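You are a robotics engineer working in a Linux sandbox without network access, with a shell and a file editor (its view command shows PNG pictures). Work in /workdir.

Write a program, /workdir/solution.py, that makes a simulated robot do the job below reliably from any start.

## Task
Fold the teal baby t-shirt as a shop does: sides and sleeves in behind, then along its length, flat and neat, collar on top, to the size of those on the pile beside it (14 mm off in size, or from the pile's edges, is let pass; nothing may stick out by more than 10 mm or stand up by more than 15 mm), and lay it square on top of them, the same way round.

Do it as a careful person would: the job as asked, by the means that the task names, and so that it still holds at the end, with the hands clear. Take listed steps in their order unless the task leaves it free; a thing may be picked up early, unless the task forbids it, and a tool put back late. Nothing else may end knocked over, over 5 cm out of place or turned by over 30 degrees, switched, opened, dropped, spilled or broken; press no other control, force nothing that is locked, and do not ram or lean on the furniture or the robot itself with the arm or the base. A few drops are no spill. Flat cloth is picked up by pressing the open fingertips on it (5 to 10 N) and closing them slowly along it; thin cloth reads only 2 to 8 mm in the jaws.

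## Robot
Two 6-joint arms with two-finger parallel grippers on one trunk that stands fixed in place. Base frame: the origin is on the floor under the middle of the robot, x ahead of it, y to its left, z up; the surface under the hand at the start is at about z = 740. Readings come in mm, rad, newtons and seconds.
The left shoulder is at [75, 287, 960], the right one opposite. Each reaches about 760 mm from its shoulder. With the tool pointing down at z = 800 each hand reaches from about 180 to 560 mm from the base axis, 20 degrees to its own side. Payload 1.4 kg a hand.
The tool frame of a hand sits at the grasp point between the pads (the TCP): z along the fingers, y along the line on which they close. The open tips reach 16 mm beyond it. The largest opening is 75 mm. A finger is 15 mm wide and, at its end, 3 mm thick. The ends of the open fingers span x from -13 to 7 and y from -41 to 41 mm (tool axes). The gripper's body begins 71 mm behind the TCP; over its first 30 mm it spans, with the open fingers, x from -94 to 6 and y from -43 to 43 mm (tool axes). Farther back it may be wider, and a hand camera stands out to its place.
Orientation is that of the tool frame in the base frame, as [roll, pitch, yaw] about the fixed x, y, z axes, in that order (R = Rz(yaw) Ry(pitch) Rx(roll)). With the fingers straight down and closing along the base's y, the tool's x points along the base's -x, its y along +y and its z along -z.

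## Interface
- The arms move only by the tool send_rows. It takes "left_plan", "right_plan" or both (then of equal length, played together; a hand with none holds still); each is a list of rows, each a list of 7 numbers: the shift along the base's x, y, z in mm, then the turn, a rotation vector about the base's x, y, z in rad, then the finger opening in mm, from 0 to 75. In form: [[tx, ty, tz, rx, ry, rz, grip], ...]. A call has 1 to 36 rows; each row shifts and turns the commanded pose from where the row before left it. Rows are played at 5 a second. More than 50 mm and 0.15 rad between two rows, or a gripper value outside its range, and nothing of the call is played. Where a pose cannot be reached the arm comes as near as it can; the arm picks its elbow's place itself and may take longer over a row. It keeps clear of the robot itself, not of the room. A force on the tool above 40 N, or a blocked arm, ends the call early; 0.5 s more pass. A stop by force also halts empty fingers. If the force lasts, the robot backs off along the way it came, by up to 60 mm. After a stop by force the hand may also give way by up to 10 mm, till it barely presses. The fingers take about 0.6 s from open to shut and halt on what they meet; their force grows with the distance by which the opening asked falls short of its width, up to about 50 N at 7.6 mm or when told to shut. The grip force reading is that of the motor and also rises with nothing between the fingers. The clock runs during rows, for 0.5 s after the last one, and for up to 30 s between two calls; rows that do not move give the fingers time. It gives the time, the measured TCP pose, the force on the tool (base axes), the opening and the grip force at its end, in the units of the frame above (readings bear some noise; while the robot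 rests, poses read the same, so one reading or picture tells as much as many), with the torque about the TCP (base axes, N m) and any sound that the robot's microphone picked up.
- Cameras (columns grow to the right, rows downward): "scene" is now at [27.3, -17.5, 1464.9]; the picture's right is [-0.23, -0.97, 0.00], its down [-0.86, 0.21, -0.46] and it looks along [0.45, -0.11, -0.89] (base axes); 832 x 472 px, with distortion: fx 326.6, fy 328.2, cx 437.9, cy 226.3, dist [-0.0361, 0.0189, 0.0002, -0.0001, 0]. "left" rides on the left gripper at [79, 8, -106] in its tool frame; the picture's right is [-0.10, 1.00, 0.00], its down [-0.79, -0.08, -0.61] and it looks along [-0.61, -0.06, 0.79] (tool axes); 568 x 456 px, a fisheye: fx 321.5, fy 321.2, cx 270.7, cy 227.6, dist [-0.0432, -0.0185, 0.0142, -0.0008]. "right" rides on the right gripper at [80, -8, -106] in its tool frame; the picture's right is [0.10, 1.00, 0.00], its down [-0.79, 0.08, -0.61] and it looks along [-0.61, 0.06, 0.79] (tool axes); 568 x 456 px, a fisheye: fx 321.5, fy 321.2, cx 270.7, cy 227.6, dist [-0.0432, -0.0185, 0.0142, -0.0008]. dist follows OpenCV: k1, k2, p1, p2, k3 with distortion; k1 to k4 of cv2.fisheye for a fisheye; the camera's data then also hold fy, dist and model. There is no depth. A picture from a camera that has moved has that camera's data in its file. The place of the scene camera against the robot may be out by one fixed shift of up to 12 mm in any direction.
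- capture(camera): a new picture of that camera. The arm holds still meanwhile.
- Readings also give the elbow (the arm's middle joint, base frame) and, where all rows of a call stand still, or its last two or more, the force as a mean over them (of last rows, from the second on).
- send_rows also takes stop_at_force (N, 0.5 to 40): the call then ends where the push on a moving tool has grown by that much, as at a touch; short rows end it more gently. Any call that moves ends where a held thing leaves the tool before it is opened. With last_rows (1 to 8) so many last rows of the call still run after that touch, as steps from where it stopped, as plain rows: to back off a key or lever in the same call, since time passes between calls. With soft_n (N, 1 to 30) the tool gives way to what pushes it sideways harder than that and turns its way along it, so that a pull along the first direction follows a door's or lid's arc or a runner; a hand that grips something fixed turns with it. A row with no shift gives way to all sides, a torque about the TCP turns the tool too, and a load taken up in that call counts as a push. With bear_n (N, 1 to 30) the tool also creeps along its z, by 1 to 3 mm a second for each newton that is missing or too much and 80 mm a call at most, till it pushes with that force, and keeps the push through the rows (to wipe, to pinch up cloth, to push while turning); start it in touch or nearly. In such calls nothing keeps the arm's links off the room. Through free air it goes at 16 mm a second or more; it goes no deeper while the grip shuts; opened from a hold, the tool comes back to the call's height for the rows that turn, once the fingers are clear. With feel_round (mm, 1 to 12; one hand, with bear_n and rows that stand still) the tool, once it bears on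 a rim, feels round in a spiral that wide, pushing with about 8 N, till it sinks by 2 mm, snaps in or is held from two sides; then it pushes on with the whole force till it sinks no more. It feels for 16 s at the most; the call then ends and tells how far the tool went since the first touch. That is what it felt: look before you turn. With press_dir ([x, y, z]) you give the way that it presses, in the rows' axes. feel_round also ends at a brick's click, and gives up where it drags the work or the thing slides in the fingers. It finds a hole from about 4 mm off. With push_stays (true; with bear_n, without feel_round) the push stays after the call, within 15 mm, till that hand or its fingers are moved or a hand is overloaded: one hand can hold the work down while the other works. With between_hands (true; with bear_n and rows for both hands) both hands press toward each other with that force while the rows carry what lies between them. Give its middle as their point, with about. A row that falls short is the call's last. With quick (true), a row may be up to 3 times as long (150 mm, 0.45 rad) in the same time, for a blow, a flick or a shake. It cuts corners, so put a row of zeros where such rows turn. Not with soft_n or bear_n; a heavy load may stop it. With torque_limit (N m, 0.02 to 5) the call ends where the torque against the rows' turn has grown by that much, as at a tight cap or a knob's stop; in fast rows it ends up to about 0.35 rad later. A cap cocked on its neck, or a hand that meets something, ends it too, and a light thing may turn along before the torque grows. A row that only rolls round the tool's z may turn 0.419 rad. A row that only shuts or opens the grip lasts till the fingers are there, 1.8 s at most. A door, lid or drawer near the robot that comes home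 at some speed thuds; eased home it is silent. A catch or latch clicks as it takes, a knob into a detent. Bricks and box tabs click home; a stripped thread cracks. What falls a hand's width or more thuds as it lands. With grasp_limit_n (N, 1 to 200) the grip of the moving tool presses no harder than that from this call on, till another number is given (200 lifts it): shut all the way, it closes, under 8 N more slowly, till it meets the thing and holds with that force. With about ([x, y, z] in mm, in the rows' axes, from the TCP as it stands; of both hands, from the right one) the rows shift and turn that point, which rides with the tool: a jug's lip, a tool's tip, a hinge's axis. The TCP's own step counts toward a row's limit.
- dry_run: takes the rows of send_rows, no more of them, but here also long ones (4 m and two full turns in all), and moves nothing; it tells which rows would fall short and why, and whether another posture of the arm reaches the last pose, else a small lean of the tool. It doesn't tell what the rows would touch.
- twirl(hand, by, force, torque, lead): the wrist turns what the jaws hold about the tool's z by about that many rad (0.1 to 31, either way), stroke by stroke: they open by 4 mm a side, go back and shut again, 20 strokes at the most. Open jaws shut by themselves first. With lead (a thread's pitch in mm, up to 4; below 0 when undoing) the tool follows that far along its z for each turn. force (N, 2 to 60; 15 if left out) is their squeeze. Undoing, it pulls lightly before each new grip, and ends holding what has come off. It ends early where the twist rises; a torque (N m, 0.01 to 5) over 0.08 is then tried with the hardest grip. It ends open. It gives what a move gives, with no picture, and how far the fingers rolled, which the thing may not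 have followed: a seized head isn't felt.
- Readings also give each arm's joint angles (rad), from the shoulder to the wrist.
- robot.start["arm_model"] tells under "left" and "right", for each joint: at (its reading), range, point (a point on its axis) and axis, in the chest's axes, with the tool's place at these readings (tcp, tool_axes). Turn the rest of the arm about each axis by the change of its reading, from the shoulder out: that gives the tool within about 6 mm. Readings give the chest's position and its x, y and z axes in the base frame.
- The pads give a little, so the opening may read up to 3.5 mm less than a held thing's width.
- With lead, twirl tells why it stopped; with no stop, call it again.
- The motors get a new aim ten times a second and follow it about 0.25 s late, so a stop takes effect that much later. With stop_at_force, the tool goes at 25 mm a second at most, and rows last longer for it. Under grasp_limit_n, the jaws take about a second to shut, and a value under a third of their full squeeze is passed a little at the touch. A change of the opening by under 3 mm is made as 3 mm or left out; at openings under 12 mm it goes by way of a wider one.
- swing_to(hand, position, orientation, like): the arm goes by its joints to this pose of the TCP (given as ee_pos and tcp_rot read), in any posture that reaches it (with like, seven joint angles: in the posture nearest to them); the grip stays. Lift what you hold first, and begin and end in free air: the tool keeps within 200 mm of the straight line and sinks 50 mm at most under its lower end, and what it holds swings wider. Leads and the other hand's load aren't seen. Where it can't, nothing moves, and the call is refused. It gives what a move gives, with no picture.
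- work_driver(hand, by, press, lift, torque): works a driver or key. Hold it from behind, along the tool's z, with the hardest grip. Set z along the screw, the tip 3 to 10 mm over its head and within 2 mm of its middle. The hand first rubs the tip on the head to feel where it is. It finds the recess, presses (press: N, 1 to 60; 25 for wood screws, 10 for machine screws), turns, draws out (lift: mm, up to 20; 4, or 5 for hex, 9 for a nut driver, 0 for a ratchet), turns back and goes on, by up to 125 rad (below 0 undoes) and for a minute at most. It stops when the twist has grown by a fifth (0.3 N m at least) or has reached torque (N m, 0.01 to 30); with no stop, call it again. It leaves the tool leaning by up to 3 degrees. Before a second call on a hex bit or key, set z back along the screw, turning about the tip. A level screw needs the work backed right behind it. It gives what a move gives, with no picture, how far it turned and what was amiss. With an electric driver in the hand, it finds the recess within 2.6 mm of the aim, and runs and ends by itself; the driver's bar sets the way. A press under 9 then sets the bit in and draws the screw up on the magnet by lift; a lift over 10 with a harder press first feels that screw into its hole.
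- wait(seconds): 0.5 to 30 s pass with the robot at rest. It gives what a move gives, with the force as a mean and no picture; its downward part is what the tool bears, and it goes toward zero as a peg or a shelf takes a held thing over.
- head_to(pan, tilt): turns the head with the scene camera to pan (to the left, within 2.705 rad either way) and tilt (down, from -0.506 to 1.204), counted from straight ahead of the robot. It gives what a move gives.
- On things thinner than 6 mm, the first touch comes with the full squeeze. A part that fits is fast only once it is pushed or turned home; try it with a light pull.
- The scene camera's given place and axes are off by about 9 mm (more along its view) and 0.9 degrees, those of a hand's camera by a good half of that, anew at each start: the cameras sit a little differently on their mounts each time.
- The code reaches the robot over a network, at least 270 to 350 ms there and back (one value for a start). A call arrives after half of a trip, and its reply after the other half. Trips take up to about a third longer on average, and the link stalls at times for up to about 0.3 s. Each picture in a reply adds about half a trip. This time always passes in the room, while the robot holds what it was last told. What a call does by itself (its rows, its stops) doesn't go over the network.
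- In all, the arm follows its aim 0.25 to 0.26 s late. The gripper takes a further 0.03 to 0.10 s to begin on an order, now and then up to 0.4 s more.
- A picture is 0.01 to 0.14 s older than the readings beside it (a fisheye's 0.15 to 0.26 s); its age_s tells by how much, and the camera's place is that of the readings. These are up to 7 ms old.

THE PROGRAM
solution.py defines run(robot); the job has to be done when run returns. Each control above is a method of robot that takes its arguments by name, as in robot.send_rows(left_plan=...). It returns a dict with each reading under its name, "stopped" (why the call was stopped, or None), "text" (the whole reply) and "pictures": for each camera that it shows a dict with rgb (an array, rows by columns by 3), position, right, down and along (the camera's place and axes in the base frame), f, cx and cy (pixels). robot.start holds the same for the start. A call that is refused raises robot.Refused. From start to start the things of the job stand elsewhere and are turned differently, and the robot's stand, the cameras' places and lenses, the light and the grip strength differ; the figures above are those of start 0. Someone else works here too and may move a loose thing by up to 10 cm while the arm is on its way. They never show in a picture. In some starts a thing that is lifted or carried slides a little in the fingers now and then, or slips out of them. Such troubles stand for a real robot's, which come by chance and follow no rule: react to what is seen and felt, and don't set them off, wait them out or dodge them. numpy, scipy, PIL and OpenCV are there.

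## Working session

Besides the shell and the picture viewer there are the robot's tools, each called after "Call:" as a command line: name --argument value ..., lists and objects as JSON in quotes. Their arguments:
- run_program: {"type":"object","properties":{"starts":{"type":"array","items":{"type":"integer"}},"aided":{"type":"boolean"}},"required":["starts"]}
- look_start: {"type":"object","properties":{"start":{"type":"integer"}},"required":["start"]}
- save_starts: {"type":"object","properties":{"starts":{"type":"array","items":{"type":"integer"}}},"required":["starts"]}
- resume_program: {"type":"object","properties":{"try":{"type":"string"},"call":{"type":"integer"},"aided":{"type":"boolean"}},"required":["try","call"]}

Start 0 reads:
time_s: 0.0
left_ee_pos: [257.8, 88.7, 1019.2]
left_tcp_rot: [-3.135, -0.002, 3.138]
left_force: [0.4, 0.5, 0.2]
left_ft_torque: [-0.01, 0.02, 0.0]
left_opening: 75.0
left_gripper_force: 0.0
left_joint angles: [0.716, 0.195, 0.0, 1.454, 1.489, 1.564, 0.712]
left_elbow: [114.1, 253.1, 1219.2]
right_ee_pos: [286.5, -170.3, 1018.7]
right_tcp_rot: [3.134, -0.002, -3.138]
right_force: [-0.6, -0.1, -0.1]
right_ft_torque: [0.02, 0.05, -0.01]
right_opening: 75.0
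right_gripper_force: 0.1
right_joint angles: [0.445, 0.115, 0.0, 1.55, 1.475, 1.564, 0.44]
right_elbow: [105.0, -277.9, 1221.9]
chest position: [0.0, -0.0, 960.0]
chest axes: [[1.0, -0.0004, 0.0], [0.0004, 1.0, 0.0], [0.0, 0.0, 1.0]]
head pan, tilt: [-0.234, 1.089]
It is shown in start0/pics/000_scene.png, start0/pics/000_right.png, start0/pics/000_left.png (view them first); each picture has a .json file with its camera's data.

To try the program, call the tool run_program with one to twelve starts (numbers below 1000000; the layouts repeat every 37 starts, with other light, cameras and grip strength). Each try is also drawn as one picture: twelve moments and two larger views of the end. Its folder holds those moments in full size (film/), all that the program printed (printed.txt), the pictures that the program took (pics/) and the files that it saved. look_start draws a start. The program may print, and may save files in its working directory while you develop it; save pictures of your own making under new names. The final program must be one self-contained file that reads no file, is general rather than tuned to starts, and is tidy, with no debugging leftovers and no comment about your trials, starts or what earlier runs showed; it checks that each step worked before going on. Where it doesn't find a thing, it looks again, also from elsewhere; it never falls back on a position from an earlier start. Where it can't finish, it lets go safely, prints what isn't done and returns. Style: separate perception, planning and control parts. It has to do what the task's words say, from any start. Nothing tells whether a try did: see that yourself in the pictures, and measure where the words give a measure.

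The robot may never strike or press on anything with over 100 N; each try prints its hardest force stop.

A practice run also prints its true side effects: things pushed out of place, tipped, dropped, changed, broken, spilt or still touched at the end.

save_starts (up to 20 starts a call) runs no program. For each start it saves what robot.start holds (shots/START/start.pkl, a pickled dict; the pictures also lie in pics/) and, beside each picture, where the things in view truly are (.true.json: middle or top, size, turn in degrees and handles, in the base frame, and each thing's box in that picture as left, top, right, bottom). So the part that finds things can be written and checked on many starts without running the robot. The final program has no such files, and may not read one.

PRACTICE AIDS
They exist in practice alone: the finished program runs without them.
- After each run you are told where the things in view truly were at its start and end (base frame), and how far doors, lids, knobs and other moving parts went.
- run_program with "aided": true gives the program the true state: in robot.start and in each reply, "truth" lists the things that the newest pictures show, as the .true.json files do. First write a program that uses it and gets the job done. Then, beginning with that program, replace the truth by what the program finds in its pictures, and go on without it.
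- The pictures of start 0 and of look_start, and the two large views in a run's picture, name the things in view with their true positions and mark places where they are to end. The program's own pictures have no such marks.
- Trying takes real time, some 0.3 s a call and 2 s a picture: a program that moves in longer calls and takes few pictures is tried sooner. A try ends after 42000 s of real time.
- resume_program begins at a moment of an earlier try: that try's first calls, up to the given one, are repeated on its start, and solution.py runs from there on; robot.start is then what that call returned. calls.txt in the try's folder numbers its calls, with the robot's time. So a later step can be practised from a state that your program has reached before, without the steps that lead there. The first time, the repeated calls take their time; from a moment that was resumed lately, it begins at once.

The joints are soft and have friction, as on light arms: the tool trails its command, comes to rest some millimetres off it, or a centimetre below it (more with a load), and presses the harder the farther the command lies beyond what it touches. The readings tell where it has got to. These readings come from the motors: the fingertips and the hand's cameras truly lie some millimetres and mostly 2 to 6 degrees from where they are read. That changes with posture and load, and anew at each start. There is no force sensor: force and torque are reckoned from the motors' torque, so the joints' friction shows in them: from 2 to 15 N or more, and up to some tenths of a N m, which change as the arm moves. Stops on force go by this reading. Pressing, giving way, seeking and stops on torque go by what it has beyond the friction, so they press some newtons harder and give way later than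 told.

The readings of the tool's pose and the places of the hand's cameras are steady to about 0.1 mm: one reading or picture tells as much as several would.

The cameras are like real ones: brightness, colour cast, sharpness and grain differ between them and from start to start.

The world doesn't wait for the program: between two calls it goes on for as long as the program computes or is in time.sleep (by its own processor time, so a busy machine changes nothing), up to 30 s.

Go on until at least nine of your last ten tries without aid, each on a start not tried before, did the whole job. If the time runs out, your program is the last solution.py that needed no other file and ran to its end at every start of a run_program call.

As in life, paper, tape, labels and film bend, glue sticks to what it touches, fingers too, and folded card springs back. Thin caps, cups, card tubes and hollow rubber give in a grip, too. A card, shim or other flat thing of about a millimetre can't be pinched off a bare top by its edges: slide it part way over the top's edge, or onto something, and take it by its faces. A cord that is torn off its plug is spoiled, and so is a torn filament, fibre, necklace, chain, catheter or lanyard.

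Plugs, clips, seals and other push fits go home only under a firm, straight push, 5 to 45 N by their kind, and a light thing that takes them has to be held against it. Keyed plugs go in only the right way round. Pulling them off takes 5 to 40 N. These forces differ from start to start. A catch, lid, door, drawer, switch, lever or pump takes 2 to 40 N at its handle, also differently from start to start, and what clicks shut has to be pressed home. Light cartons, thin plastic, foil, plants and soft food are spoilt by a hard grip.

```bash
cd /workdir; ls -laR . | head -60; cat start0/pics/*.json; nproc; free -g; python3 -c "import cv2,scipy,numpy;print(cv2.__version__,scipy.__version__,numpy.__version__)"; pip list 2>/dev/null
```

```text
.:
total 16
drwxr-xr-x  4 agent agent 4096 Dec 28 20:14 .
drwxr-xr-x 22 root  root  4096 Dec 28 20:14 ..
drwxr-xr-x  2 agent agent 4096 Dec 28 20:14 pics
drwxr-xr-x  3 agent agent 4096 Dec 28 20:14 start0

./pics:
total 8
drwxr-xr-x 2 agent agent 4096 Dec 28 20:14 .
drwxr-xr-x 4 agent agent 4096 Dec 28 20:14 ..

./start0:
total 12
drwxr-xr-x 3 agent agent 4096 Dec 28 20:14 .
drwxr-xr-x 4 agent agent 4096 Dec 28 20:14 ..
drwxr-xr-x 2 agent agent 4096 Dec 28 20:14 pics

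./start0/pics:
total 1092
drwxr-xr-x 2 agent agent   4096 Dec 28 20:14 .
drwxr-xr-x 3 agent agent   4096 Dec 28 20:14 ..
-rw-r--r-- 1 agent agent    274 Jan  1  1970 000_left.json
-rw-r--r-- 1 agent agent 303185 Jan  1  1970 000_left.png
-rw-r--r-- 1 agent agent    274 Jan  1  1970 000_right.json
-rw-r--r-- 1 agent agent 292641 Jan  1  1970 000_right.png
-rw-r--r-- 1 agent agent    274 Jan  1  1970 000_scene.json
-rw-r--r-- 1 agent agent 491769 Jan  1  1970 000_scene.png
{"position": [178.2, 96.7, 1126.4], "right": [0.1022, 0.9947, -0.0062], "down": [0.7881, -0.0772, 0.6107], "along": [0.607, -0.0673, -0.7919], "f": 321.5, "cx": 270.7, "cy": 227.6, "fy": 321.2, "dist": [-0.0432, -0.0185, 0.0142, -0.0008], "model": "fisheye", "age_s": 0.215}{"position": [206.8, -179.2, 1125.3], "right": [-0.101, 0.9948, 0.0074], "down": [0.7873, 0.0754, 0.6118], "along": [0.6082, 0.0676, -0.7909], "f": 321.5, "cx": 270.7, "cy": 227.6, "fy": 321.2, "dist": [-0.0432, -0.0185, 0.0142, -0.0008], "model": "fisheye", "age_s": 0.188}{"position": [27.3, -17.5, 1464.9], "right": [-0.2321, -0.9727, 0.0], "down": [-0.8618, 0.2057, -0.4636], "along": [0.4509, -0.1076, -0.886], "f": 326.6, "cx": 437.9, "cy": 226.3, "fy": 328.2, "dist": [-0.0361, 0.0189, 0.0002, -0.0001, 0], "model": "radial", "age_s": 0.102}2
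               total        used        free      shared  buff/cache   available
Mem:               3           0           3           0           0           3
Swap:              0           0           0
4.12.0 1.16.1 2.3.5
```

View /workdir/start0/pics/000_scene.png

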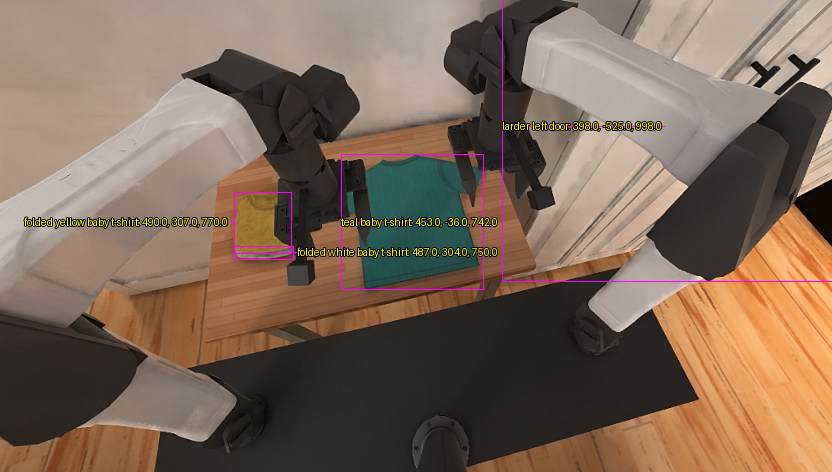

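View /workdir/start0/pics/000_right.png

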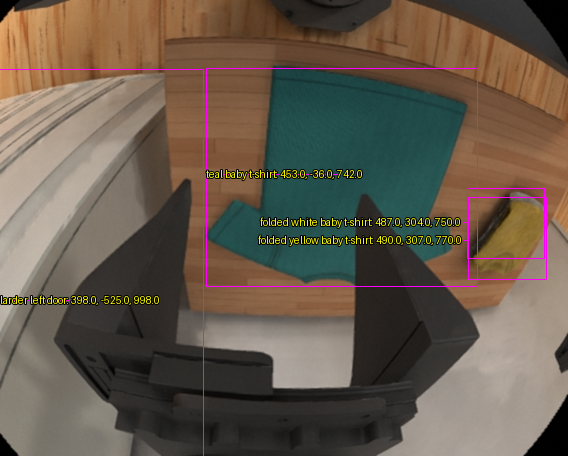

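View /workdir/start0/pics/000_left.png

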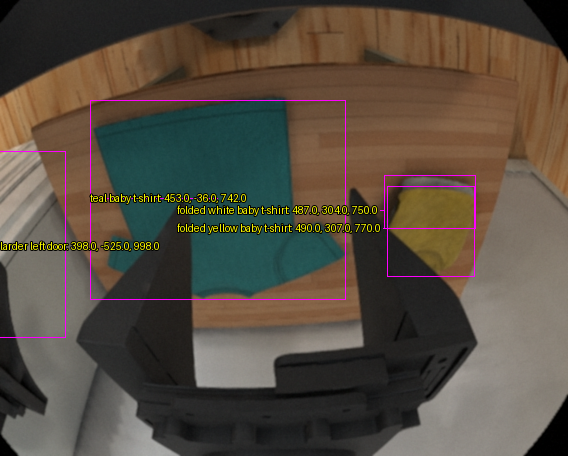

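Call:
save_starts --starts '[0,1,2,3,4,5,6,7,8,9,10,11,12,13,14,15,16,17,18,19]'

```text
shots/0: start.pkl, pics/000_scene.true.json, pics/000_right.true.json, pics/000_left.true.json
shots/1: start.pkl, pics/000_scene.true.json, pics/000_right.true.json, pics/000_left.true.json
shots/2: start.pkl, pics/000_scene.true.json, pics/000_right.true.json, pics/000_left.true.json
shots/3: start.pkl, pics/000_scene.true.json, pics/000_right.true.json, pics/000_left.true.json
shots/4: start.pkl, pics/000_scene.true.json, pics/000_right.true.json, pics/000_left.true.json
shots/5: start.pkl, pics/000_scene.true.json, pics/000_right.true.json, pics/000_left.true.json
shots/6: start.pkl, pics/000_scene.true.json, pics/000_right.true.json, pics/000_left.true.json
shots/7: start.pkl, pics/000_scene.true.json, pics/000_right.true.json, pics/000_left.true.json
shots/8: start.pkl, pics/000_scene.true.json, pics/000_right.true.json, pics/000_left.true.json
shots/9: start.pkl, pics/000_scene.true.json, pics/000_right.true.json, pics/000_left.true.json
shots/10: start.pkl, pics/000_scene.true.json, pics/000_right.true.json, pics/000_left.true.json
shots/11: start.pkl, pics/000_scene.true.json, pics/000_right.true.json, pics/000_left.true.json
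shots/12: start.pkl, pics/000_scene.true.json, pics/000_right.true.json, pics/000_left.true.json
shots/13: start.pkl, pics/000_scene.true.json, pics/000_right.true.json, pics/000_left.true.json
shots/14: start.pkl, pics/000_scene.true.json, pics/000_right.true.json, pics/000_left.true.json
shots/15: start.pkl, pics/000_scene.true.json, pics/000_right.true.json, pics/000_left.true.json
shots/16: start.pkl, pics/000_scene.true.json, pics/000_right.true.json, pics/000_left.true.json
shots/17: start.pkl, pics/000_scene.true.json, pics/000_right.true.json, pics/000_left.true.json
shots/18: start.pkl, pics/000_scene.true.json, pics/000_right.true.json, pics/000_left.true.json
shots/19: start.pkl, pics/000_scene.true.json, pics/000_right.true.json, pics/000_left.true.json
```

Call:
look_start --start 1

```text
time_s: 0.0
left_ee_pos: [331.8, 213.4, 952.6]
left_tcp_rot: [-3.135, 0.002, 3.136]
left_force: [-0.5, 0.5, 0.2]
left_ft_torque: [0.0, -0.03, -0.02]
left_opening: 75.0
left_gripper_force: 0.0
left_joint angles: [0.265, 0.213, 0.0, 1.698, 1.227, 1.566, 0.26]
left_elbow: [132.9, 280.0, 1217.8]
right_ee_pos: [316.4, -107.7, 976.3]
right_tcp_rot: [-3.138, 0.0, -3.136]
right_force: [-1.3, 0.9, 1.0]
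right_ft_torque: [-0.01, -0.02, 0.02]
right_opening: 75.0
right_gripper_force: 0.0
right_joint angles: [0.572, 0.328, 0.0, 1.456, 1.36, 1.574, 0.567]
right_elbow: [148.1, -243.1, 1210.1]
chest position: [0.1, 0.0, 960.1]
chest axes: [[1.0, -0.0004, 0.0], [0.0004, 1.0, 0.0], [0.0, 0.0, 1.0]]
head pan, tilt: [0.295, 1.154]
pictures: runs/002_start1/pics/000_scene.png, runs/002_start1/pics/000_right.png, runs/002_start1/pics/000_left.png
```

```bash
cd /workdir; cat shots/0/pics/000_scene.true.json; echo; python3 -c "
import pickle
d=pickle.load(open('shots/0/start.pkl','rb'))
for k,v in d.items():
    if k=='pictures':
        for c,p in v.items(): print(c,{a:(b if a!='rgb' else b.shape) for a,b in p.items()})
    else: print(k,':',v)
"; for i in $(seq 0 19); do python3 -c "
import json
d=json.load(open('shots/$i/pics/000_scene.true.json'))
print($i)
for t in (d if isinstance(d,list) else d.get('things',d)): print('  ',t)
"; done
```

```text
{"time_s": 0.0, "things": [{"name": "teal baby t-shirt", "centre": [453.0, -36.0, 742.0], "corners": [[268.0, -168.0, 742.0], [537.0, -247.0, 743.0], [544.0, 171.0, 743.0], [273.0, 101.0, 745.0]], "top_z": 749.0, "own_corners": [[268.0, -168.0, 742.0], [273.0, 101.0, 745.0], [544.0, 171.0, 743.0], [537.0, -247.0, 743.0]], "lies_open": 1.0, "neck": [613.0, -39.0, 742.0], "box": [341, 154, 483, 289]}, {"name": "larder left door", "centre": [398.0, -525.0, 998.0], "handles": [[355.0, -645.0, 1050.0]], "moves": "turns", "axis": [0.0, 0.0, -1.0], "pivot": [391.0, -374.0, 0.0], "now": 0.0, "shut_open": [0.0, 98.0], "box": [502, -30, 864, 281]}, {"name": "folded yellow baby t-shirt", "centre": [490.0, 307.0, 770.0], "size": [163.0, 178.0, 20.0], "yaw": -97.0, "tilt": 0, "foot_top_z": [760.0, 780.0], "box": [234, 192, 291, 253]}, {"name": "folded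 white baby t-shirt", "centre": [487.0, 304.0, 750.0], "size": [163.0, 178.0, 20.0], "yaw": -100.0, "tilt": 0, "foot_top_z": [738.0, 762.0], "box": [234, 246, 293, 259]}]}
stopped : None
text : time_s: 0.0
left_ee_pos: [257.8, 88.7, 1019.2]
left_tcp_rot: [-3.135, -0.002, 3.138]
left_force: [0.4, 0.5, 0.2]
left_ft_torque: [-0.01, 0.02, 0.0]
left_opening: 75.0
left_gripper_force: 0.0
left_joint angles: [0.716, 0.195, 0.0, 1.454, 1.489, 1.564, 0.712]
left_elbow: [114.1, 253.1, 1219.2]
right_ee_pos: [286.5, -170.3, 1018.7]
right_tcp_rot: [3.134, -0.002, -3.138]
right_force: [-0.6, -0.1, -0.1]
right_ft_torque: [0.02, 0.05, -0.01]
right_opening: 75.0
right_gripper_force: 0.1
right_joint angles: [0.445, 0.115, 0.0, 1.55, 1.475, 1.564, 0.44]
right_elbow: [105.0, -277.9, 1221.9]
chest position: [0.0, -0.0, 960.0]
chest axes: [[1.0, -0.0004, 0.0], [0.0004, 1.0, 0.0], [0.0, 0.0, 1.0]]
head pan, tilt: [-0.234, 1.089]
time_s : 0.0
left_ee_pos : [257.8, 88.7, 1019.2]
left_tcp_rot : [-3.135, -0.002, 3.138]
left_force : [0.4, 0.5, 0.2]
left_ft_torque : [-0.01, 0.02, 0.0]
left_opening : 75.0
left_gripper_force : 0.0
left_joint angles : [0.716, 0.195, 0.0, 1.454, 1.489, 1.564, 0.712]
left_elbow : [114.1, 253.1, 1219.2]
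right_ee_pos : [286.5, -170.3, 1018.7]
right_tcp_rot : [3.134, -0.002, -3.138]
right_force : [-0.6, -0.1, -0.1]
right_ft_torque : [0.02, 0.05, -0.01]
right_opening : 75.0
right_gripper_force : 0.1
right_joint angles : [0.445, 0.115, 0.0, 1.55, 1.475, 1.564, 0.44]
right_elbow : [105.0, -277.9, 1221.9]
chest position : [0.0, -0.0, 960.0]
chest axes : [[1.0, -0.0004, 0.0], [0.0004, 1.0, 0.0], [0.0, 0.0, 1.0]]
head pan, tilt : [-0.234, 1.089]
scene {'position': array([  27.3,  -17.5, 1464.9]), 'right': array([-0.2321, -0.9727,  0.    ]), 'down': array([-0.8618,  0.2057, -0.4636]), 'along': array([ 0.4509, -0.1076, -0.886 ]), 'f': 326.6, 'cx': 437.9, 'cy': 226.3, 'fy': 328.2, 'dist': array([-0.0361,  0.0189,  0.0002, -0.0001,  0.    ]), 'model': 'radial', 'age_s': 0.102, 'rgb': (472, 832, 3)}
right {'position': array([ 206.8, -179.2, 1125.3]), 'right': array([-0.101 ,  0.9948,  0.0074]), 'down': array([0.7873, 0.0754, 0.6118]), 'along': array([ 0.6082,  0.0676, -0.7909]), 'f': 321.5, 'cx': 270.7, 'cy': 227.6, 'fy': 321.2, 'dist': array([-0.0432, -0.0185,  0.0142, -0.0008]), 'model': 'fisheye', 'age_s': 0.188, 'rgb': (456, 568, 3)}
left {'position': array([ 178.2,   96.7, 1126.4]), 'right': array([ 0.1022,  0.9947, -0.0062]), 'down': array([ 0.7881, -0.0772,  0.6107]), 'along': array([ 0.607 , -0.0673, -0.7919]), 'f': 321.5, 'cx': 270.7, 'cy': 227.6, 'fy': 321.2, 'dist': array([-0.0432, -0.0185,  0.0142, -0.0008]), 'model': 'fisheye', 'age_s': 0.215, 'rgb': (456, 568, 3)}
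arm_model : {'left': {'at': [0.71506, 0.196, 0.0, 1.45456, 1.48859, 1.56434, 0.7114], 'range': [[-2.58309, 3.01942], [-1.53589, 2.05949], [0.0, 0.0], [0.03491, 3.05433], [-1.53589, 1.53589], [0.03491, 3.10669], [-2.05949, 2.05949]], 'point': [[60.0, 300.0, -40.9], [75.1, 286.9, 0.0], [75.1, 286.9, 0.0], [113.9, 253.2, 258.9], [301.9, 89.9, 299.3], [331.9, 63.9, 225.4], [302.0, 89.6, 190.0]], 'axis': [[0.0, 0.0, -1.0], [0.6556, 0.7551, 0.0], [0.0, 0.0, 0.0], [0.6556, 0.7551, 0.0], [0.6556, 0.7551, 0.0], [0.7551, -0.6556, 0.0026], [0.0023, 0.0066, 1.0]], 'slides': [False, False, False, False, False, False, False], 'tcp': [257.7, 88.9, 59.1], 'tool_axes': [[-1.0, 0.0036, 0.0023], [0.0036, 1.0, -0.0066], [-0.0023, -0.0066, -1.0]]}, 'right': {'at': [0.44436, 0.11449, 0.0, 1.55038, 1.4748, 1.56399, 0.44], 'range': [[-2.58309, 3.01942], [-1.53589, 2.05949], [0.0, 0.0], [0.03491, 3.05433], [-1.53589, 1.53589], [0.03491, 3.10669], [-2.05949, 2.05949]], 'point': [[60.0, -300.0, -40.9], [78.0, -291.4, 0.0], [78.0, -291.4, 0.0], [105.3, -278.4, 262.3], [330.6, -171.1, 299.0], [366.4, -154.1, 225.1], [330.7, -170.9, 189.7]], 'axis': [[0.0, 0.0, 1.0], [-0.4299, 0.9029, 0.0], [0.0, 0.0, 0.0], [-0.4299, 0.9029, 0.0], [-0.4299, 0.9029, 0.0], [-0.9029, -0.4299, -0.0019], [-0.0012, 0.007, -1.0]], 'slides': [False, False, False, False, False, False, False], 'tcp': [286.5, -170.1, 58.7], 'tool_axes': [[-1.0, -0.0044, 0.0012], [-0.0044, 1.0, 0.007], [-0.0012, 0.007, -1.0]]}}
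0
   {'name': 'teal baby t-shirt', 'centre': [453.0, -36.0, 742.0], 'corners': [[268.0, -168.0, 742.0], [537.0, -247.0, 743.0], [544.0, 171.0, 743.0], [273.0, 101.0, 745.0]], 'top_z': 749.0, 'own_corners': [[268.0, -168.0, 742.0], [273.0, 101.0, 745.0], [544.0, 171.0, 743.0], [537.0, -247.0, 743.0]], 'lies_open': 1.0, 'neck': [613.0, -39.0, 742.0], 'box': [341, 154, 483, 289]}
   {'name': 'larder left door', 'centre': [398.0, -525.0, 998.0], 'handles': [[355.0, -645.0, 1050.0]], 'moves': 'turns', 'axis': [0.0, 0.0, -1.0], 'pivot': [391.0, -374.0, 0.0], 'now': 0.0, 'shut_open': [0.0, 98.0], 'box': [502, -30, 864, 281]}
   {'name': 'folded yellow baby t-shirt', 'centre': [490.0, 307.0, 770.0], 'size': [163.0, 178.0, 20.0], 'yaw': -97.0, 'tilt': 0, 'foot_top_z': [760.0, 780.0], 'box': [234, 192, 291, 253]}
   {'name': 'folded white baby t-shirt', 'centre': [487.0, 304.0, 750.0], 'size': [163.0, 178.0, 20.0], 'yaw': -100.0, 'tilt': 0, 'foot_top_z': [738.0, 762.0], 'box': [234, 246, 293, 259]}
1
   {'name': 'teal baby t-shirt', 'centre': [377.0, 37.0, 742.0], 'corners': [[196.0, -100.0, 742.0], [467.0, -171.0, 743.0], [462.0, 247.0, 743.0], [193.0, 169.0, 745.0]], 'top_z': 749.0, 'own_corners': [[196.0, -100.0, 742.0], [193.0, 169.0, 745.0], [462.0, 247.0, 743.0], [467.0, -171.0, 743.0]], 'lies_open': 1.0, 'neck': [537.0, 39.0, 742.0], 'box': [395, 146, 588, 317]}
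   {'name': 'folded yellow baby t-shirt', 'centre': [379.0, 389.0, 770.0], 'size': [163.0, 178.0, 20.0], 'yaw': -116.0, 'tilt': 0, 'foot_top_z': [760.0, 780.0], 'box': [283, 130, 377, 209]}
   {'name': 'folded white baby t-shirt', 'centre': [377.0, 391.0, 750.0], 'size': [163.0, 178.0, 20.0], 'yaw': -118.0, 'tilt': 0, 'foot_top_z': [738.0, 762.0], 'box': [283, 172, 374, 213]}
   {'name': 'larder left door', 'centre': [348.0, -425.0, 998.0], 'handles': [[305.0, -545.0, 1050.0]], 'moves': 'turns', 'axis': [0.0, 0.0, -1.0], 'pivot': [341.0, -274.0, 0.0], 'now': 0.0, 'shut_open': [0.0, 98.0], 'box': [578, 93, 880, 351]}
2
   {'name': 'teal baby t-shirt', 'centre': [362.0, -51.0, 742.0], 'corners': [[184.0, -192.0, 742.0], [456.0, -257.0, 743.0], [442.0, 161.0, 743.0], [175.0, 77.0, 745.0]], 'top_z': 749.0, 'own_corners': [[184.0, -192.0, 742.0], [175.0, 77.0, 745.0], [442.0, 161.0, 743.0], [456.0, -257.0, 743.0]], 'lies_open': 1.0, 'neck': [522.0, -45.0, 742.0], 'box': [405, 154, 568, 287]}
   {'name': 'folded yellow baby t-shirt', 'centre': [388.0, 292.0, 770.0], 'size': [163.0, 178.0, 20.0], 'yaw': -68.0, 'tilt': 0, 'foot_top_z': [760.0, 780.0], 'box': [321, 152, 385, 215]}
   {'name': 'folded white baby t-shirt', 'centre': [383.0, 299.0, 750.0], 'size': [163.0, 178.0, 20.0], 'yaw': -71.0, 'tilt': 0, 'foot_top_z': [738.0, 762.0], 'box': [322, 187, 383, 220]}
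   {'name': 'larder left door', 'centre': [298.0, -525.0, 998.0], 'handles': [[255.0, -645.0, 1050.0]], 'moves': 'turns', 'axis': [0.0, 0.0, -1.0], 'pivot': [291.0, -374.0, 0.0], 'now': 0.0, 'shut_open': [0.0, 98.0], 'box': [581, 98, 879, 304]}
3
   {'name': 'teal baby t-shirt', 'centre': [417.0, 7.0, 742.0], 'corners': [[496.0, -206.0, 743.0], [512.0, 212.0, 743.0], [240.0, 148.0, 745.0], [229.0, -121.0, 742.0]], 'top_z': 749.0, 'own_corners': [[229.0, -121.0, 742.0], [240.0, 148.0, 745.0], [512.0, 212.0, 743.0], [496.0, -206.0, 743.0]], 'lies_open': 1.0, 'neck': [577.0, 0.0, 742.0], 'box': [343, 147, 538, 314]}
   {'name': 'folded yellow baby t-shirt', 'centre': [378.0, 339.0, 770.0], 'size': [163.0, 178.0, 20.0], 'yaw': -94.0, 'tilt': 0, 'foot_top_z': [760.0, 780.0], 'box': [223, 184, 317, 268]}
   {'name': 'folded white baby t-shirt', 'centre': [374.0, 338.0, 750.0], 'size': [163.0, 178.0, 20.0], 'yaw': -96.0, 'tilt': 0, 'foot_top_z': [738.0, 762.0], 'box': [223, 206, 317, 275]}
   {'name': 'larder left door', 'centre': [348.0, -475.0, 998.0], 'handles': [[305.0, -595.0, 1050.0]], 'moves': 'turns', 'axis': [0.0, 0.0, -1.0], 'pivot': [341.0, -324.0, 0.0], 'now': 0.0, 'shut_open': [0.0, 98.0], 'box': [576, -26, 879, 339]}
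4
   {'name': 'teal baby t-shirt', 'centre': [396.0, -8.0, 742.0], 'corners': [[230.0, -163.0, 742.0], [507.0, -205.0, 743.0], [458.0, 210.0, 743.0], [199.0, 105.0, 745.0]], 'top_z': 749.0, 'own_corners': [[230.0, -163.0, 742.0], [199.0, 105.0, 745.0], [458.0, 210.0, 743.0], [507.0, -205.0, 743.0]], 'lies_open': 1.0, 'neck': [555.0, 11.0, 742.0], 'box': [304, 142, 504, 317]}
   {'name': 'folded yellow baby t-shirt', 'centre': [350.0, 312.0, 770.0], 'size': [163.0, 178.0, 20.0], 'yaw': -74.0, 'tilt': 0, 'foot_top_z': [760.0, 780.0], 'box': [204, 207, 295, 302]}
   {'name': 'folded white baby t-shirt', 'centre': [346.0, 320.0, 750.0], 'size': [163.0, 178.0, 20.0], 'yaw': -76.0, 'tilt': 0, 'foot_top_z': [738.0, 762.0], 'box': [215, 223, 295, 309]}
   {'name': 'larder left door', 'centre': [348.0, -475.0, 998.0], 'handles': [[305.0, -595.0, 1050.0]], 'moves': 'turns', 'axis': [0.0, 0.0, -1.0], 'pivot': [341.0, -324.0, 0.0], 'now': 0.0, 'shut_open': [0.0, 98.0], 'box': [540, -27, 881, 293]}
5
   {'name': 'teal baby t-shirt', 'centre': [533.0, 102.0, 742.0], 'corners': [[608.0, -112.0, 743.0], [632.0, 305.0, 743.0], [359.0, 246.0, 745.0], [343.0, -22.0, 742.0]], 'top_z': 749.0, 'own_corners': [[343.0, -22.0, 742.0], [359.0, 246.0, 745.0], [632.0, 305.0, 743.0], [608.0, -112.0, 743.0]], 'lies_open': 1.0, 'neck': [693.0, 92.0, 742.0], 'box': [440, 174, 617, 335]}
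   {'name': 'larder left door', 'centre': [448.0, -375.0, 998.0], 'handles': [[405.0, -495.0, 1050.0]], 'moves': 'turns', 'axis': [0.0, 0.0, -1.0], 'pivot': [441.0, -224.0, 0.0], 'now': 0.0, 'shut_open': [0.0, 98.0], 'box': [568, 213, 882, 458]}
   {'name': 'folded yellow baby t-shirt', 'centre': [511.0, 472.0, 770.0], 'size': [163.0, 178.0, 20.0], 'yaw': -78.0, 'tilt': 0, 'foot_top_z': [760.0, 780.0], 'box': [361, 143, 425, 202]}
   {'name': 'folded white baby t-shirt', 'centre': [508.0, 480.0, 750.0], 'size': [163.0, 178.0, 20.0], 'yaw': -80.0, 'tilt': 0, 'foot_top_z': [738.0, 762.0], 'box': [358, 178, 427, 209]}
6
   {'name': 'teal baby t-shirt', 'centre': [424.0, 41.0, 742.0], 'corners': [[240.0, -92.0, 742.0], [509.0, -169.0, 743.0], [514.0, 249.0, 743.0], [243.0, 178.0, 745.0]], 'top_z': 749.0, 'own_corners': [[240.0, -92.0, 742.0], [243.0, 178.0, 745.0], [514.0, 249.0, 743.0], [509.0, -169.0, 743.0]], 'lies_open': 1.0, 'neck': [584.0, 39.0, 742.0], 'box': [318, 152, 524, 312]}
   {'name': 'folded yellow baby t-shirt', 'centre': [418.0, 396.0, 770.0], 'size': [163.0, 178.0, 20.0], 'yaw': -58.0, 'tilt': 0, 'foot_top_z': [760.0, 780.0], 'box': [191, 179, 286, 268]}
   {'name': 'folded white baby t-shirt', 'centre': [412.0, 398.0, 750.0], 'size': [163.0, 178.0, 20.0], 'yaw': -60.0, 'tilt': 0, 'foot_top_z': [738.0, 762.0], 'box': [200, 237, 287, 277]}
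   {'name': 'larder left door', 'centre': [348.0, -425.0, 998.0], 'handles': [[305.0, -545.0, 1050.0]], 'moves': 'turns', 'axis': [0.0, 0.0, -1.0], 'pivot': [341.0, -274.0, 0.0], 'now': 0.0, 'shut_open': [0.0, 98.0], 'box': [549, -26, 880, 336]}
7
   {'name': 'teal baby t-shirt', 'centre': [437.0, 53.0, 742.0], 'corners': [[263.0, -92.0, 742.0], [536.0, -150.0, 743.0], [512.0, 267.0, 743.0], [247.0, 177.0, 744.0]], 'top_z': 749.0, 'own_corners': [[263.0, -92.0, 742.0], [247.0, 177.0, 744.0], [512.0, 267.0, 743.0], [536.0, -150.0, 743.0]], 'lies_open': 1.0, 'neck': [597.0, 62.0, 742.0], 'box': [392, 137, 543, 300]}
   {'name': 'folded yellow baby t-shirt', 'centre': [384.0, 423.0, 770.0], 'size': [163.0, 178.0, 20.0], 'yaw': -92.0, 'tilt': 0, 'foot_top_z': [760.0, 780.0], 'box': [266, 132, 357, 208]}
   {'name': 'folded white baby t-shirt', 'centre': [381.0, 423.0, 750.0], 'size': [163.0, 178.0, 20.0], 'yaw': -95.0, 'tilt': 0, 'foot_top_z': [738.0, 762.0], 'box': [265, 178, 344, 214]}
   {'name': 'larder left door', 'centre': [348.0, -425.0, 998.0], 'handles': [[305.0, -545.0, 1050.0]], 'moves': 'turns', 'axis': [0.0, 0.0, -1.0], 'pivot': [341.0, -274.0, 0.0], 'now': 0.0, 'shut_open': [0.0, 98.0], 'box': [572, 129, 880, 372]}
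8
   {'name': 'teal baby t-shirt', 'centre': [411.0, 52.0, 742.0], 'corners': [[229.0, -84.0, 742.0], [499.0, -157.0, 743.0], [497.0, 261.0, 743.0], [228.0, 185.0, 745.0]], 'top_z': 749.0, 'own_corners': [[229.0, -84.0, 742.0], [228.0, 185.0, 745.0], [497.0, 261.0, 743.0], [499.0, -157.0, 743.0]], 'lies_open': 1.0, 'neck': [571.0, 53.0, 742.0], 'box': [395, 150, 551, 297]}
   {'name': 'folded yellow baby t-shirt', 'centre': [362.0, 410.0, 770.0], 'size': [163.0, 178.0, 20.0], 'yaw': -87.0, 'tilt': 0, 'foot_top_z': [760.0, 780.0], 'box': [291, 152, 368, 219]}
   {'name': 'folded white baby t-shirt', 'centre': [359.0, 414.0, 750.0], 'size': [163.0, 178.0, 20.0], 'yaw': -90.0, 'tilt': 0, 'foot_top_z': [738.0, 762.0], 'box': [291, 187, 361, 225]}
   {'name': 'larder left door', 'centre': [348.0, -425.0, 998.0], 'handles': [[305.0, -545.0, 1050.0]], 'moves': 'turns', 'axis': [0.0, 0.0, -1.0], 'pivot': [341.0, -274.0, 0.0], 'now': 0.0, 'shut_open': [0.0, 98.0], 'box': [562, 74, 881, 347]}
9
   {'name': 'teal baby t-shirt', 'centre': [362.0, 3.0, 742.0], 'corners': [[191.0, -146.0, 742.0], [466.0, -198.0, 743.0], [432.0, 219.0, 743.0], [169.0, 122.0, 745.0]], 'top_z': 749.0, 'own_corners': [[191.0, -146.0, 742.0], [169.0, 122.0, 745.0], [432.0, 219.0, 743.0], [466.0, -198.0, 743.0]], 'lies_open': 1.0, 'neck': [522.0, 17.0, 742.0], 'box': [361, 187, 511, 310]}
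   {'name': 'folded yellow baby t-shirt', 'centre': [413.0, 352.0, 770.0], 'size': [163.0, 178.0, 20.0], 'yaw': -62.0, 'tilt': 0, 'foot_top_z': [760.0, 780.0], 'box': [270, 191, 339, 256]}
   {'name': 'folded white baby t-shirt', 'centre': [407.0, 356.0, 750.0], 'size': [163.0, 178.0, 20.0], 'yaw': -64.0, 'tilt': 0, 'foot_top_z': [738.0, 762.0], 'box': [276, 236, 339, 262]}
   {'name': 'larder left door', 'centre': [298.0, -475.0, 998.0], 'handles': [[255.0, -595.0, 1050.0]], 'moves': 'turns', 'axis': [0.0, 0.0, -1.0], 'pivot': [291.0, -324.0, 0.0], 'now': -0.0, 'shut_open': [0.0, 98.0], 'box': [536, -34, 894, 311]}
10
   {'name': 'teal baby t-shirt', 'centre': [418.0, 49.0, 742.0], 'corners': [[497.0, -163.0, 743.0], [513.0, 254.0, 743.0], [241.0, 190.0, 745.0], [230.0, -79.0, 742.0]], 'top_z': 749.0, 'own_corners': [[230.0, -79.0, 742.0], [241.0, 190.0, 745.0], [513.0, 254.0, 743.0], [497.0, -163.0, 743.0]], 'lies_open': 1.0, 'neck': [578.0, 43.0, 742.0], 'box': [372, 160, 526, 304]}
   {'name': 'folded yellow baby t-shirt', 'centre': [335.0, 402.0, 770.0], 'size': [163.0, 178.0, 20.0], 'yaw': -75.0, 'tilt': 0, 'foot_top_z': [760.0, 780.0], 'box': [259, 189, 329, 254]}
   {'name': 'larder left door', 'centre': [348.0, -425.0, 998.0], 'handles': [[305.0, -545.0, 1050.0]], 'moves': 'turns', 'axis': [0.0, 0.0, -1.0], 'pivot': [341.0, -274.0, 0.0], 'now': 0.0, 'shut_open': [0.0, 98.0], 'box': [544, -9, 885, 342]}
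   {'name': 'folded white baby t-shirt', 'centre': [332.0, 410.0, 750.0], 'size': [163.0, 178.0, 20.0], 'yaw': -78.0, 'tilt': 0, 'foot_top_z': [738.0, 762.0], 'box': [259, 201, 330, 260]}
11
   {'name': 'teal baby t-shirt', 'centre': [364.0, -22.0, 742.0], 'corners': [[441.0, -235.0, 743.0], [461.0, 182.0, 743.0], [188.0, 121.0, 745.0], [175.0, -148.0, 742.0]], 'top_z': 749.0, 'own_corners': [[175.0, -148.0, 742.0], [188.0, 121.0, 745.0], [461.0, 182.0, 743.0], [441.0, -235.0, 743.0]], 'lies_open': 1.0, 'neck': [524.0, -30.0, 742.0], 'box': [346, 196, 510, 339]}
   {'name': 'folded yellow baby t-shirt', 'centre': [304.0, 364.0, 770.0], 'size': [163.0, 178.0, 20.0], 'yaw': -104.0, 'tilt': 0, 'foot_top_z': [760.0, 780.0], 'box': [219, 257, 307, 336]}
   {'name': 'folded white baby t-shirt', 'centre': [301.0, 360.0, 750.0], 'size': [163.0, 178.0, 20.0], 'yaw': -107.0, 'tilt': 0, 'foot_top_z': [738.0, 762.0], 'box': [221, 274, 308, 342]}
   {'name': 'larder left door', 'centre': [298.0, -475.0, 998.0], 'handles': [[255.0, -595.0, 1050.0]], 'moves': 'turns', 'axis': [0.0, 0.0, -1.0], 'pivot': [291.0, -324.0, 0.0], 'now': 0.0, 'shut_open': [0.0, 98.0], 'box': [538, -31, 888, 321]}
12
   {'name': 'teal baby t-shirt', 'centre': [466.0, 46.0, 742.0], 'corners': [[294.0, -102.0, 742.0], [569.0, -156.0, 743.0], [537.0, 261.0, 743.0], [274.0, 167.0, 745.0]], 'top_z': 749.0, 'own_corners': [[294.0, -102.0, 742.0], [274.0, 167.0, 745.0], [537.0, 261.0, 743.0], [569.0, -156.0, 743.0]], 'lies_open': 1.0, 'neck': [626.0, 58.0, 742.0], 'box': [411, 177, 540, 311]}
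   {'name': 'folded yellow baby t-shirt', 'centre': [349.0, 367.0, 770.0], 'size': [163.0, 178.0, 20.0], 'yaw': -68.0, 'tilt': 0, 'foot_top_z': [760.0, 780.0], 'box': [318, 204, 381, 263]}
   {'name': 'folded white baby t-shirt', 'centre': [345.0, 374.0, 750.0], 'size': [163.0, 178.0, 20.0], 'yaw': -70.0, 'tilt': 0, 'foot_top_z': [738.0, 762.0], 'box': [317, 225, 380, 269]}
   {'name': 'larder left door', 'centre': [348.0, -425.0, 998.0], 'handles': [[305.0, -545.0, 1050.0]], 'moves': 'turns', 'axis': [0.0, 0.0, -1.0], 'pivot': [341.0, -274.0, 0.0], 'now': 0.0, 'shut_open': [0.0, 98.0], 'box': [563, 133, 880, 384]}
13
   {'name': 'teal baby t-shirt', 'centre': [462.0, -11.0, 742.0], 'corners': [[528.0, -227.0, 743.0], [570.0, 189.0, 743.0], [294.0, 142.0, 745.0], [267.0, -126.0, 742.0]], 'top_z': 749.0, 'own_corners': [[267.0, -126.0, 742.0], [294.0, 142.0, 745.0], [570.0, 189.0, 743.0], [528.0, -227.0, 743.0]], 'lies_open': 1.0, 'neck': [622.0, -27.0, 742.0], 'box': [348, 167, 499, 285]}
   {'name': 'larder left door', 'centre': [348.0, -475.0, 998.0], 'handles': [[305.0, -595.0, 1050.0]], 'moves': 'turns', 'axis': [0.0, 0.0, -1.0], 'pivot': [341.0, -324.0, 0.0], 'now': 0.0, 'shut_open': [0.0, 98.0], 'box': [522, -31, 887, 312]}
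   {'name': 'folded yellow baby t-shirt', 'centre': [383.0, 371.0, 770.0], 'size': [163.0, 178.0, 20.0], 'yaw': -88.0, 'tilt': 0, 'foot_top_z': [760.0, 780.0], 'box': [228, 225, 299, 290]}
   {'name': 'folded white baby t-shirt', 'centre': [379.0, 374.0, 750.0], 'size': [163.0, 178.0, 20.0], 'yaw': -91.0, 'tilt': 0, 'foot_top_z': [738.0, 762.0], 'box': [230, 232, 301, 295]}
14
   {'name': 'teal baby t-shirt', 'centre': [460.0, -58.0, 742.0], 'corners': [[295.0, -214.0, 742.0], [572.0, -255.0, 743.0], [521.0, 160.0, 743.0], [263.0, 54.0, 745.0]], 'top_z': 749.0, 'own_corners': [[295.0, -214.0, 742.0], [263.0, 54.0, 745.0], [521.0, 160.0, 743.0], [572.0, -255.0, 743.0]], 'lies_open': 1.0, 'neck': [619.0, -38.0, 742.0], 'box': [331, 147, 485, 278]}
   {'name': 'folded yellow baby t-shirt', 'centre': [468.0, 322.0, 770.0], 'size': [163.0, 178.0, 20.0], 'yaw': -79.0, 'tilt': 0, 'foot_top_z': [760.0, 780.0], 'box': [229, 193, 298, 262]}
   {'name': 'folded white baby t-shirt', 'centre': [465.0, 330.0, 750.0], 'size': [163.0, 178.0, 20.0], 'yaw': -81.0, 'tilt': 0, 'foot_top_z': [738.0, 762.0], 'box': [238, 201, 299, 267]}
   {'name': 'larder left door', 'centre': [398.0, -525.0, 998.0], 'handles': [[355.0, -645.0, 1050.0]], 'moves': 'turns', 'axis': [0.0, 0.0, -1.0], 'pivot': [391.0, -374.0, 0.0], 'now': 0.0, 'shut_open': [0.0, 98.0], 'box': [492, -27, 818, 266]}
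15
   {'name': 'teal baby t-shirt', 'centre': [456.0, -61.0, 742.0], 'corners': [[529.0, -276.0, 743.0], [557.0, 141.0, 743.0], [283.0, 85.0, 745.0], [265.0, -184.0, 742.0]], 'top_z': 749.0, 'own_corners': [[265.0, -184.0, 742.0], [283.0, 85.0, 745.0], [557.0, 141.0, 743.0], [529.0, -276.0, 743.0]], 'lies_open': 1.0, 'neck': [616.0, -72.0, 742.0], 'box': [333, 132, 519, 293]}
   {'name': 'folded yellow baby t-shirt', 'centre': [485.0, 287.0, 770.0], 'size': [163.0, 178.0, 20.0], 'yaw': -83.0, 'tilt': 0, 'foot_top_z': [760.0, 780.0], 'box': [210, 173, 289, 257]}
   {'name': 'folded white baby t-shirt', 'centre': [483.0, 293.0, 750.0], 'size': [163.0, 178.0, 20.0], 'yaw': -86.0, 'tilt': 0, 'foot_top_z': [738.0, 762.0], 'box': [216, 243, 287, 264]}
   {'name': 'larder left door', 'centre': [398.0, -525.0, 998.0], 'handles': [[355.0, -645.0, 1050.0]], 'moves': 'turns', 'axis': [0.0, 0.0, -1.0], 'pivot': [391.0, -374.0, 0.0], 'now': 0.0, 'shut_open': [0.0, 98.0], 'box': [529, -27, 880, 293]}
16
   {'name': 'teal baby t-shirt', 'centre': [465.0, 84.0, 742.0], 'corners': [[291.0, -61.0, 742.0], [565.0, -120.0, 743.0], [540.0, 298.0, 743.0], [275.0, 208.0, 745.0]], 'top_z': 749.0, 'own_corners': [[291.0, -61.0, 742.0], [275.0, 208.0, 745.0], [540.0, 298.0, 743.0], [565.0, -120.0, 743.0]], 'lies_open': 1.0, 'neck': [625.0, 94.0, 742.0], 'box': [391, 159, 534, 296]}
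   {'name': 'larder left door', 'centre': [398.0, -375.0, 998.0], 'handles': [[355.0, -495.0, 1050.0]], 'moves': 'turns', 'axis': [0.0, 0.0, -1.0], 'pivot': [391.0, -224.0, 0.0], 'now': 0.0, 'shut_open': [0.0, 98.0], 'box': [526, -29, 885, 359]}
   {'name': 'folded yellow baby t-shirt', 'centre': [492.0, 455.0, 770.0], 'size': [163.0, 178.0, 20.0], 'yaw': -109.0, 'tilt': 0, 'foot_top_z': [760.0, 780.0], 'box': [292, 140, 344, 197]}
   {'name': 'folded white baby t-shirt', 'centre': [489.0, 453.0, 750.0], 'size': [163.0, 178.0, 20.0], 'yaw': -112.0, 'tilt': 0, 'foot_top_z': [738.0, 762.0], 'box': [292, 177, 347, 203]}
17
   {'name': 'teal baby t-shirt', 'centre': [420.0, -5.0, 742.0], 'corners': [[484.0, -222.0, 743.0], [529.0, 194.0, 743.0], [253.0, 149.0, 745.0], [224.0, -119.0, 742.0]], 'top_z': 749.0, 'own_corners': [[224.0, -119.0, 742.0], [253.0, 149.0, 745.0], [529.0, 194.0, 743.0], [484.0, -222.0, 743.0]], 'lies_open': 1.0, 'neck': [579.0, -22.0, 742.0], 'box': [360, 151, 564, 321]}
   {'name': 'folded yellow baby t-shirt', 'centre': [362.0, 353.0, 770.0], 'size': [163.0, 178.0, 20.0], 'yaw': -66.0, 'tilt': 0, 'foot_top_z': [760.0, 780.0], 'box': [221, 200, 310, 291]}
   {'name': 'folded white baby t-shirt', 'centre': [357.0, 360.0, 750.0], 'size': [163.0, 178.0, 20.0], 'yaw': -68.0, 'tilt': 0, 'foot_top_z': [738.0, 762.0], 'box': [228, 216, 310, 298]}
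   {'name': 'larder left door', 'centre': [348.0, -475.0, 998.0], 'handles': [[305.0, -595.0, 1050.0]], 'moves': 'turns', 'axis': [0.0, 0.0, -1.0], 'pivot': [341.0, -324.0, 0.0], 'now': 0.0, 'shut_open': [0.0, 98.0], 'box': [585, -26, 880, 340]}
18
   {'name': 'teal baby t-shirt', 'centre': [423.0, 45.0, 742.0], 'corners': [[258.0, -110.0, 742.0], [535.0, -152.0, 743.0], [485.0, 264.0, 743.0], [226.0, 157.0, 745.0]], 'top_z': 749.0, 'own_corners': [[258.0, -110.0, 742.0], [226.0, 157.0, 745.0], [485.0, 264.0, 743.0], [535.0, -152.0, 743.0]], 'lies_open': 1.0, 'neck': [582.0, 65.0, 742.0], 'box': [415, 150, 571, 290]}
   {'name': 'folded yellow baby t-shirt', 'centre': [336.0, 426.0, 770.0], 'size': [163.0, 178.0, 20.0], 'yaw': -97.0, 'tilt': 0, 'foot_top_z': [760.0, 780.0], 'box': [298, 152, 377, 220]}
   {'name': 'folded white baby t-shirt', 'centre': [333.0, 424.0, 750.0], 'size': [163.0, 178.0, 20.0], 'yaw': -99.0, 'tilt': 0, 'foot_top_z': [738.0, 762.0], 'box': [297, 181, 375, 225]}
   {'name': 'larder left door', 'centre': [348.0, -425.0, 998.0], 'handles': [[305.0, -545.0, 1050.0]], 'moves': 'turns', 'axis': [0.0, 0.0, -1.0], 'pivot': [341.0, -274.0, 0.0], 'now': 0.0, 'shut_open': [0.0, 98.0], 'box': [565, 111, 880, 353]}
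19
   {'name': 'teal baby t-shirt', 'centre': [435.0, 55.0, 742.0], 'corners': [[260.0, -89.0, 742.0], [533.0, -149.0, 743.0], [511.0, 269.0, 743.0], [246.0, 180.0, 745.0]], 'top_z': 749.0, 'own_corners': [[260.0, -89.0, 742.0], [246.0, 180.0, 745.0], [511.0, 269.0, 743.0], [533.0, -149.0, 743.0]], 'lies_open': 1.0, 'neck': [595.0, 64.0, 742.0], 'box': [355, 219, 506, 349]}
   {'name': 'folded yellow baby t-shirt', 'centre': [332.0, 422.0, 770.0], 'size': [163.0, 178.0, 20.0], 'yaw': -90.0, 'tilt': 0, 'foot_top_z': [760.0, 780.0], 'box': [236, 262, 316, 333]}
   {'name': 'folded white baby t-shirt', 'centre': [329.0, 424.0, 750.0], 'size': [163.0, 178.0, 20.0], 'yaw': -92.0, 'tilt': 0, 'foot_top_z': [738.0, 762.0], 'box': [236, 278, 317, 339]}
   {'name': 'larder left door', 'centre': [348.0, -425.0, 998.0], 'handles': [[305.0, -545.0, 1050.0]], 'moves': 'turns', 'axis': [0.0, 0.0, -1.0], 'pivot': [341.0, -274.0, 0.0], 'now': 0.0, 'shut_open': [0.0, 98.0], 'box': [537, -33, 891, 387]}
```

Call:
save_starts --starts '[20,21,22,23,24,25,26,27,28,29,30,31,32,33,34,35,36]'

```text
shots/20: start.pkl, pics/000_scene.true.json, pics/000_right.true.json, pics/000_left.true.json
shots/21: start.pkl, pics/000_scene.true.json, pics/000_right.true.json, pics/000_left.true.json
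shots/22: start.pkl, pics/000_scene.true.json, pics/000_right.true.json, pics/000_left.true.json
shots/23: start.pkl, pics/000_scene.true.json, pics/000_right.true.json, pics/000_left.true.json
shots/24: start.pkl, pics/000_scene.true.json, pics/000_right.true.json, pics/000_left.true.json
shots/25: start.pkl, pics/000_scene.true.json, pics/000_right.true.json, pics/000_left.true.json
shots/26: start.pkl, pics/000_scene.true.json, pics/000_right.true.json, pics/000_left.true.json
shots/27: start.pkl, pics/000_scene.true.json, pics/000_right.true.json, pics/000_left.true.json
shots/28: start.pkl, pics/000_scene.true.json, pics/000_right.true.json, pics/000_left.true.json
shots/29: start.pkl, pics/000_scene.true.json, pics/000_right.true.json, pics/000_left.true.json
shots/30: start.pkl, pics/000_scene.true.json, pics/000_right.true.json, pics/000_left.true.json
shots/31: start.pkl, pics/000_scene.true.json, pics/000_right.true.json, pics/000_left.true.json
shots/32: start.pkl, pics/000_scene.true.json, pics/000_right.true.json, pics/000_left.true.json
shots/33: start.pkl, pics/000_scene.true.json, pics/000_right.true.json, pics/000_left.true.json
shots/34: start.pkl, pics/000_scene.true.json, pics/000_right.true.json, pics/000_left.true.json
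shots/35: start.pkl, pics/000_scene.true.json, pics/000_right.true.json, pics/000_left.true.json
shots/36: start.pkl, pics/000_scene.true.json, pics/000_right.true.json, pics/000_left.true.json
```

```bash
cd /workdir; mkdir -p dev; cat > dev/summ.py <<'E'
import json,pickle,numpy as np
from PIL import Image
ims=[]
for i in range(37):
    d=json.load(open(f'shots/{i}/pics/000_scene.true.json'))['things']
    t={x['name']:x for x in d}
    s=t['teal baby t-shirt'];p=t['folded yellow baby t-shirt'];do=t.get('larder left door')
    a=np.degrees(np.arctan2(s['neck'][1]-s['centre'][1],s['neck'][0]-s['centre'][0]))
    print(i,s['centre'][:2],round(a),'pile',p['centre'][:2],p['yaw']+90,'door',do and do['pivot'][:2],[n for n in t if 'shirt' not in n and 'larder left' not in n])
    ims.append(Image.open(f'shots/{i}/pics/000_scene.png').resize((416,236)))
M=Image.new('RGB',(416*4,236*5))
for k in range(20): M.paste(ims[k],((k%4)*416,(k//4)*236))
M.save('dev/m.png')
E
python3 dev/summ.py
```

```text
0 [453.0, -36.0] -1 pile [490.0, 307.0] -7.0 door [391.0, -374.0] []
1 [377.0, 37.0] 1 pile [379.0, 389.0] -26.0 door [341.0, -274.0] []
2 [362.0, -51.0] 2 pile [388.0, 292.0] 22.0 door [291.0, -374.0] []
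3 [417.0, 7.0] -3 pile [378.0, 339.0] -4.0 door [341.0, -324.0] []
4 [396.0, -8.0] 7 pile [350.0, 312.0] 16.0 door [341.0, -324.0] []
5 [533.0, 102.0] -4 pile [511.0, 472.0] 12.0 door [441.0, -224.0] []
6 [424.0, 41.0] -1 pile [418.0, 396.0] 32.0 door [341.0, -274.0] []
7 [437.0, 53.0] 3 pile [384.0, 423.0] -2.0 door [341.0, -274.0] []
8 [411.0, 52.0] 0 pile [362.0, 410.0] 3.0 door [341.0, -274.0] []
9 [362.0, 3.0] 5 pile [413.0, 352.0] 28.0 door [291.0, -324.0] []
10 [418.0, 49.0] -2 pile [335.0, 402.0] 15.0 door [341.0, -274.0] []
11 [364.0, -22.0] -3 pile [304.0, 364.0] -14.0 door [291.0, -324.0] []
12 [466.0, 46.0] 4 pile [349.0, 367.0] 22.0 door [341.0, -274.0] []
13 [462.0, -11.0] -6 pile [383.0, 371.0] 2.0 door [341.0, -324.0] []
14 [460.0, -58.0] 7 pile [468.0, 322.0] 11.0 door [391.0, -374.0] []
15 [456.0, -61.0] -4 pile [485.0, 287.0] 7.0 door [391.0, -374.0] []
16 [465.0, 84.0] 4 pile [492.0, 455.0] -19.0 door [391.0, -224.0] []
17 [420.0, -5.0] -6 pile [362.0, 353.0] 24.0 door [341.0, -324.0] []
18 [423.0, 45.0] 7 pile [336.0, 426.0] -7.0 door [341.0, -274.0] []
19 [435.0, 55.0] 3 pile [332.0, 422.0] 0.0 door [341.0, -274.0] []
20 [497.0, 29.0] 0 pile [435.0, 351.0] 12.0 door [441.0, -274.0] []
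21 [435.0, -53.0] 5 pile [354.0, 328.0] 6.0 door [341.0, -374.0] []
22 [381.0, -70.0] 4 pile [381.0, 300.0] -20.0 door [291.0, -374.0] []
23 [533.0, 48.0] -5 pile [439.0, 404.0] -10.0 door [441.0, -274.0] []
24 [488.0, 102.0] -5 pile [457.0, 469.0] 6.0 door [441.0, -224.0] []
25 [511.0, -9.0] -1 pile [399.0, 333.0] 20.0 door [391.0, -324.0] []
26 [444.0, 42.0] 2 pile [371.0, 417.0] 14.0 door [341.0, -274.0] []
27 [362.0, -53.0] 5 pile [291.0, 287.0] 4.0 door [291.0, -374.0] []
28 [403.0, 0.0] -1 pile [345.0, 346.0] -2.0 door [291.0, -324.0] []
29 [417.0, -7.0] -1 pile [434.0, 357.0] -6.0 door [341.0, -324.0] []
30 [522.0, 39.0] -4 pile [549.0, 410.0] -5.0 door [441.0, -274.0] []
31 [395.0, -51.0] 6 pile [426.0, 323.0] -4.0 door [341.0, -374.0] []
32 [389.0, 5.0] 3 pile [378.0, 338.0] 22.0 door [341.0, -324.0] []
33 [457.0, -99.0] 1 pile [376.0, 248.0] 6.0 door [391.0, -424.0] []
34 [455.0, -63.0] 5 pile [402.0, 294.0] 15.0 door [341.0, -374.0] []
35 [361.0, -45.0] -2 pile [311.0, 286.0] -24.0 door [291.0, -374.0] []
36 [455.0, 48.0] 0 pile [430.0, 385.0] 4.0 door [341.0, -274.0] []
```

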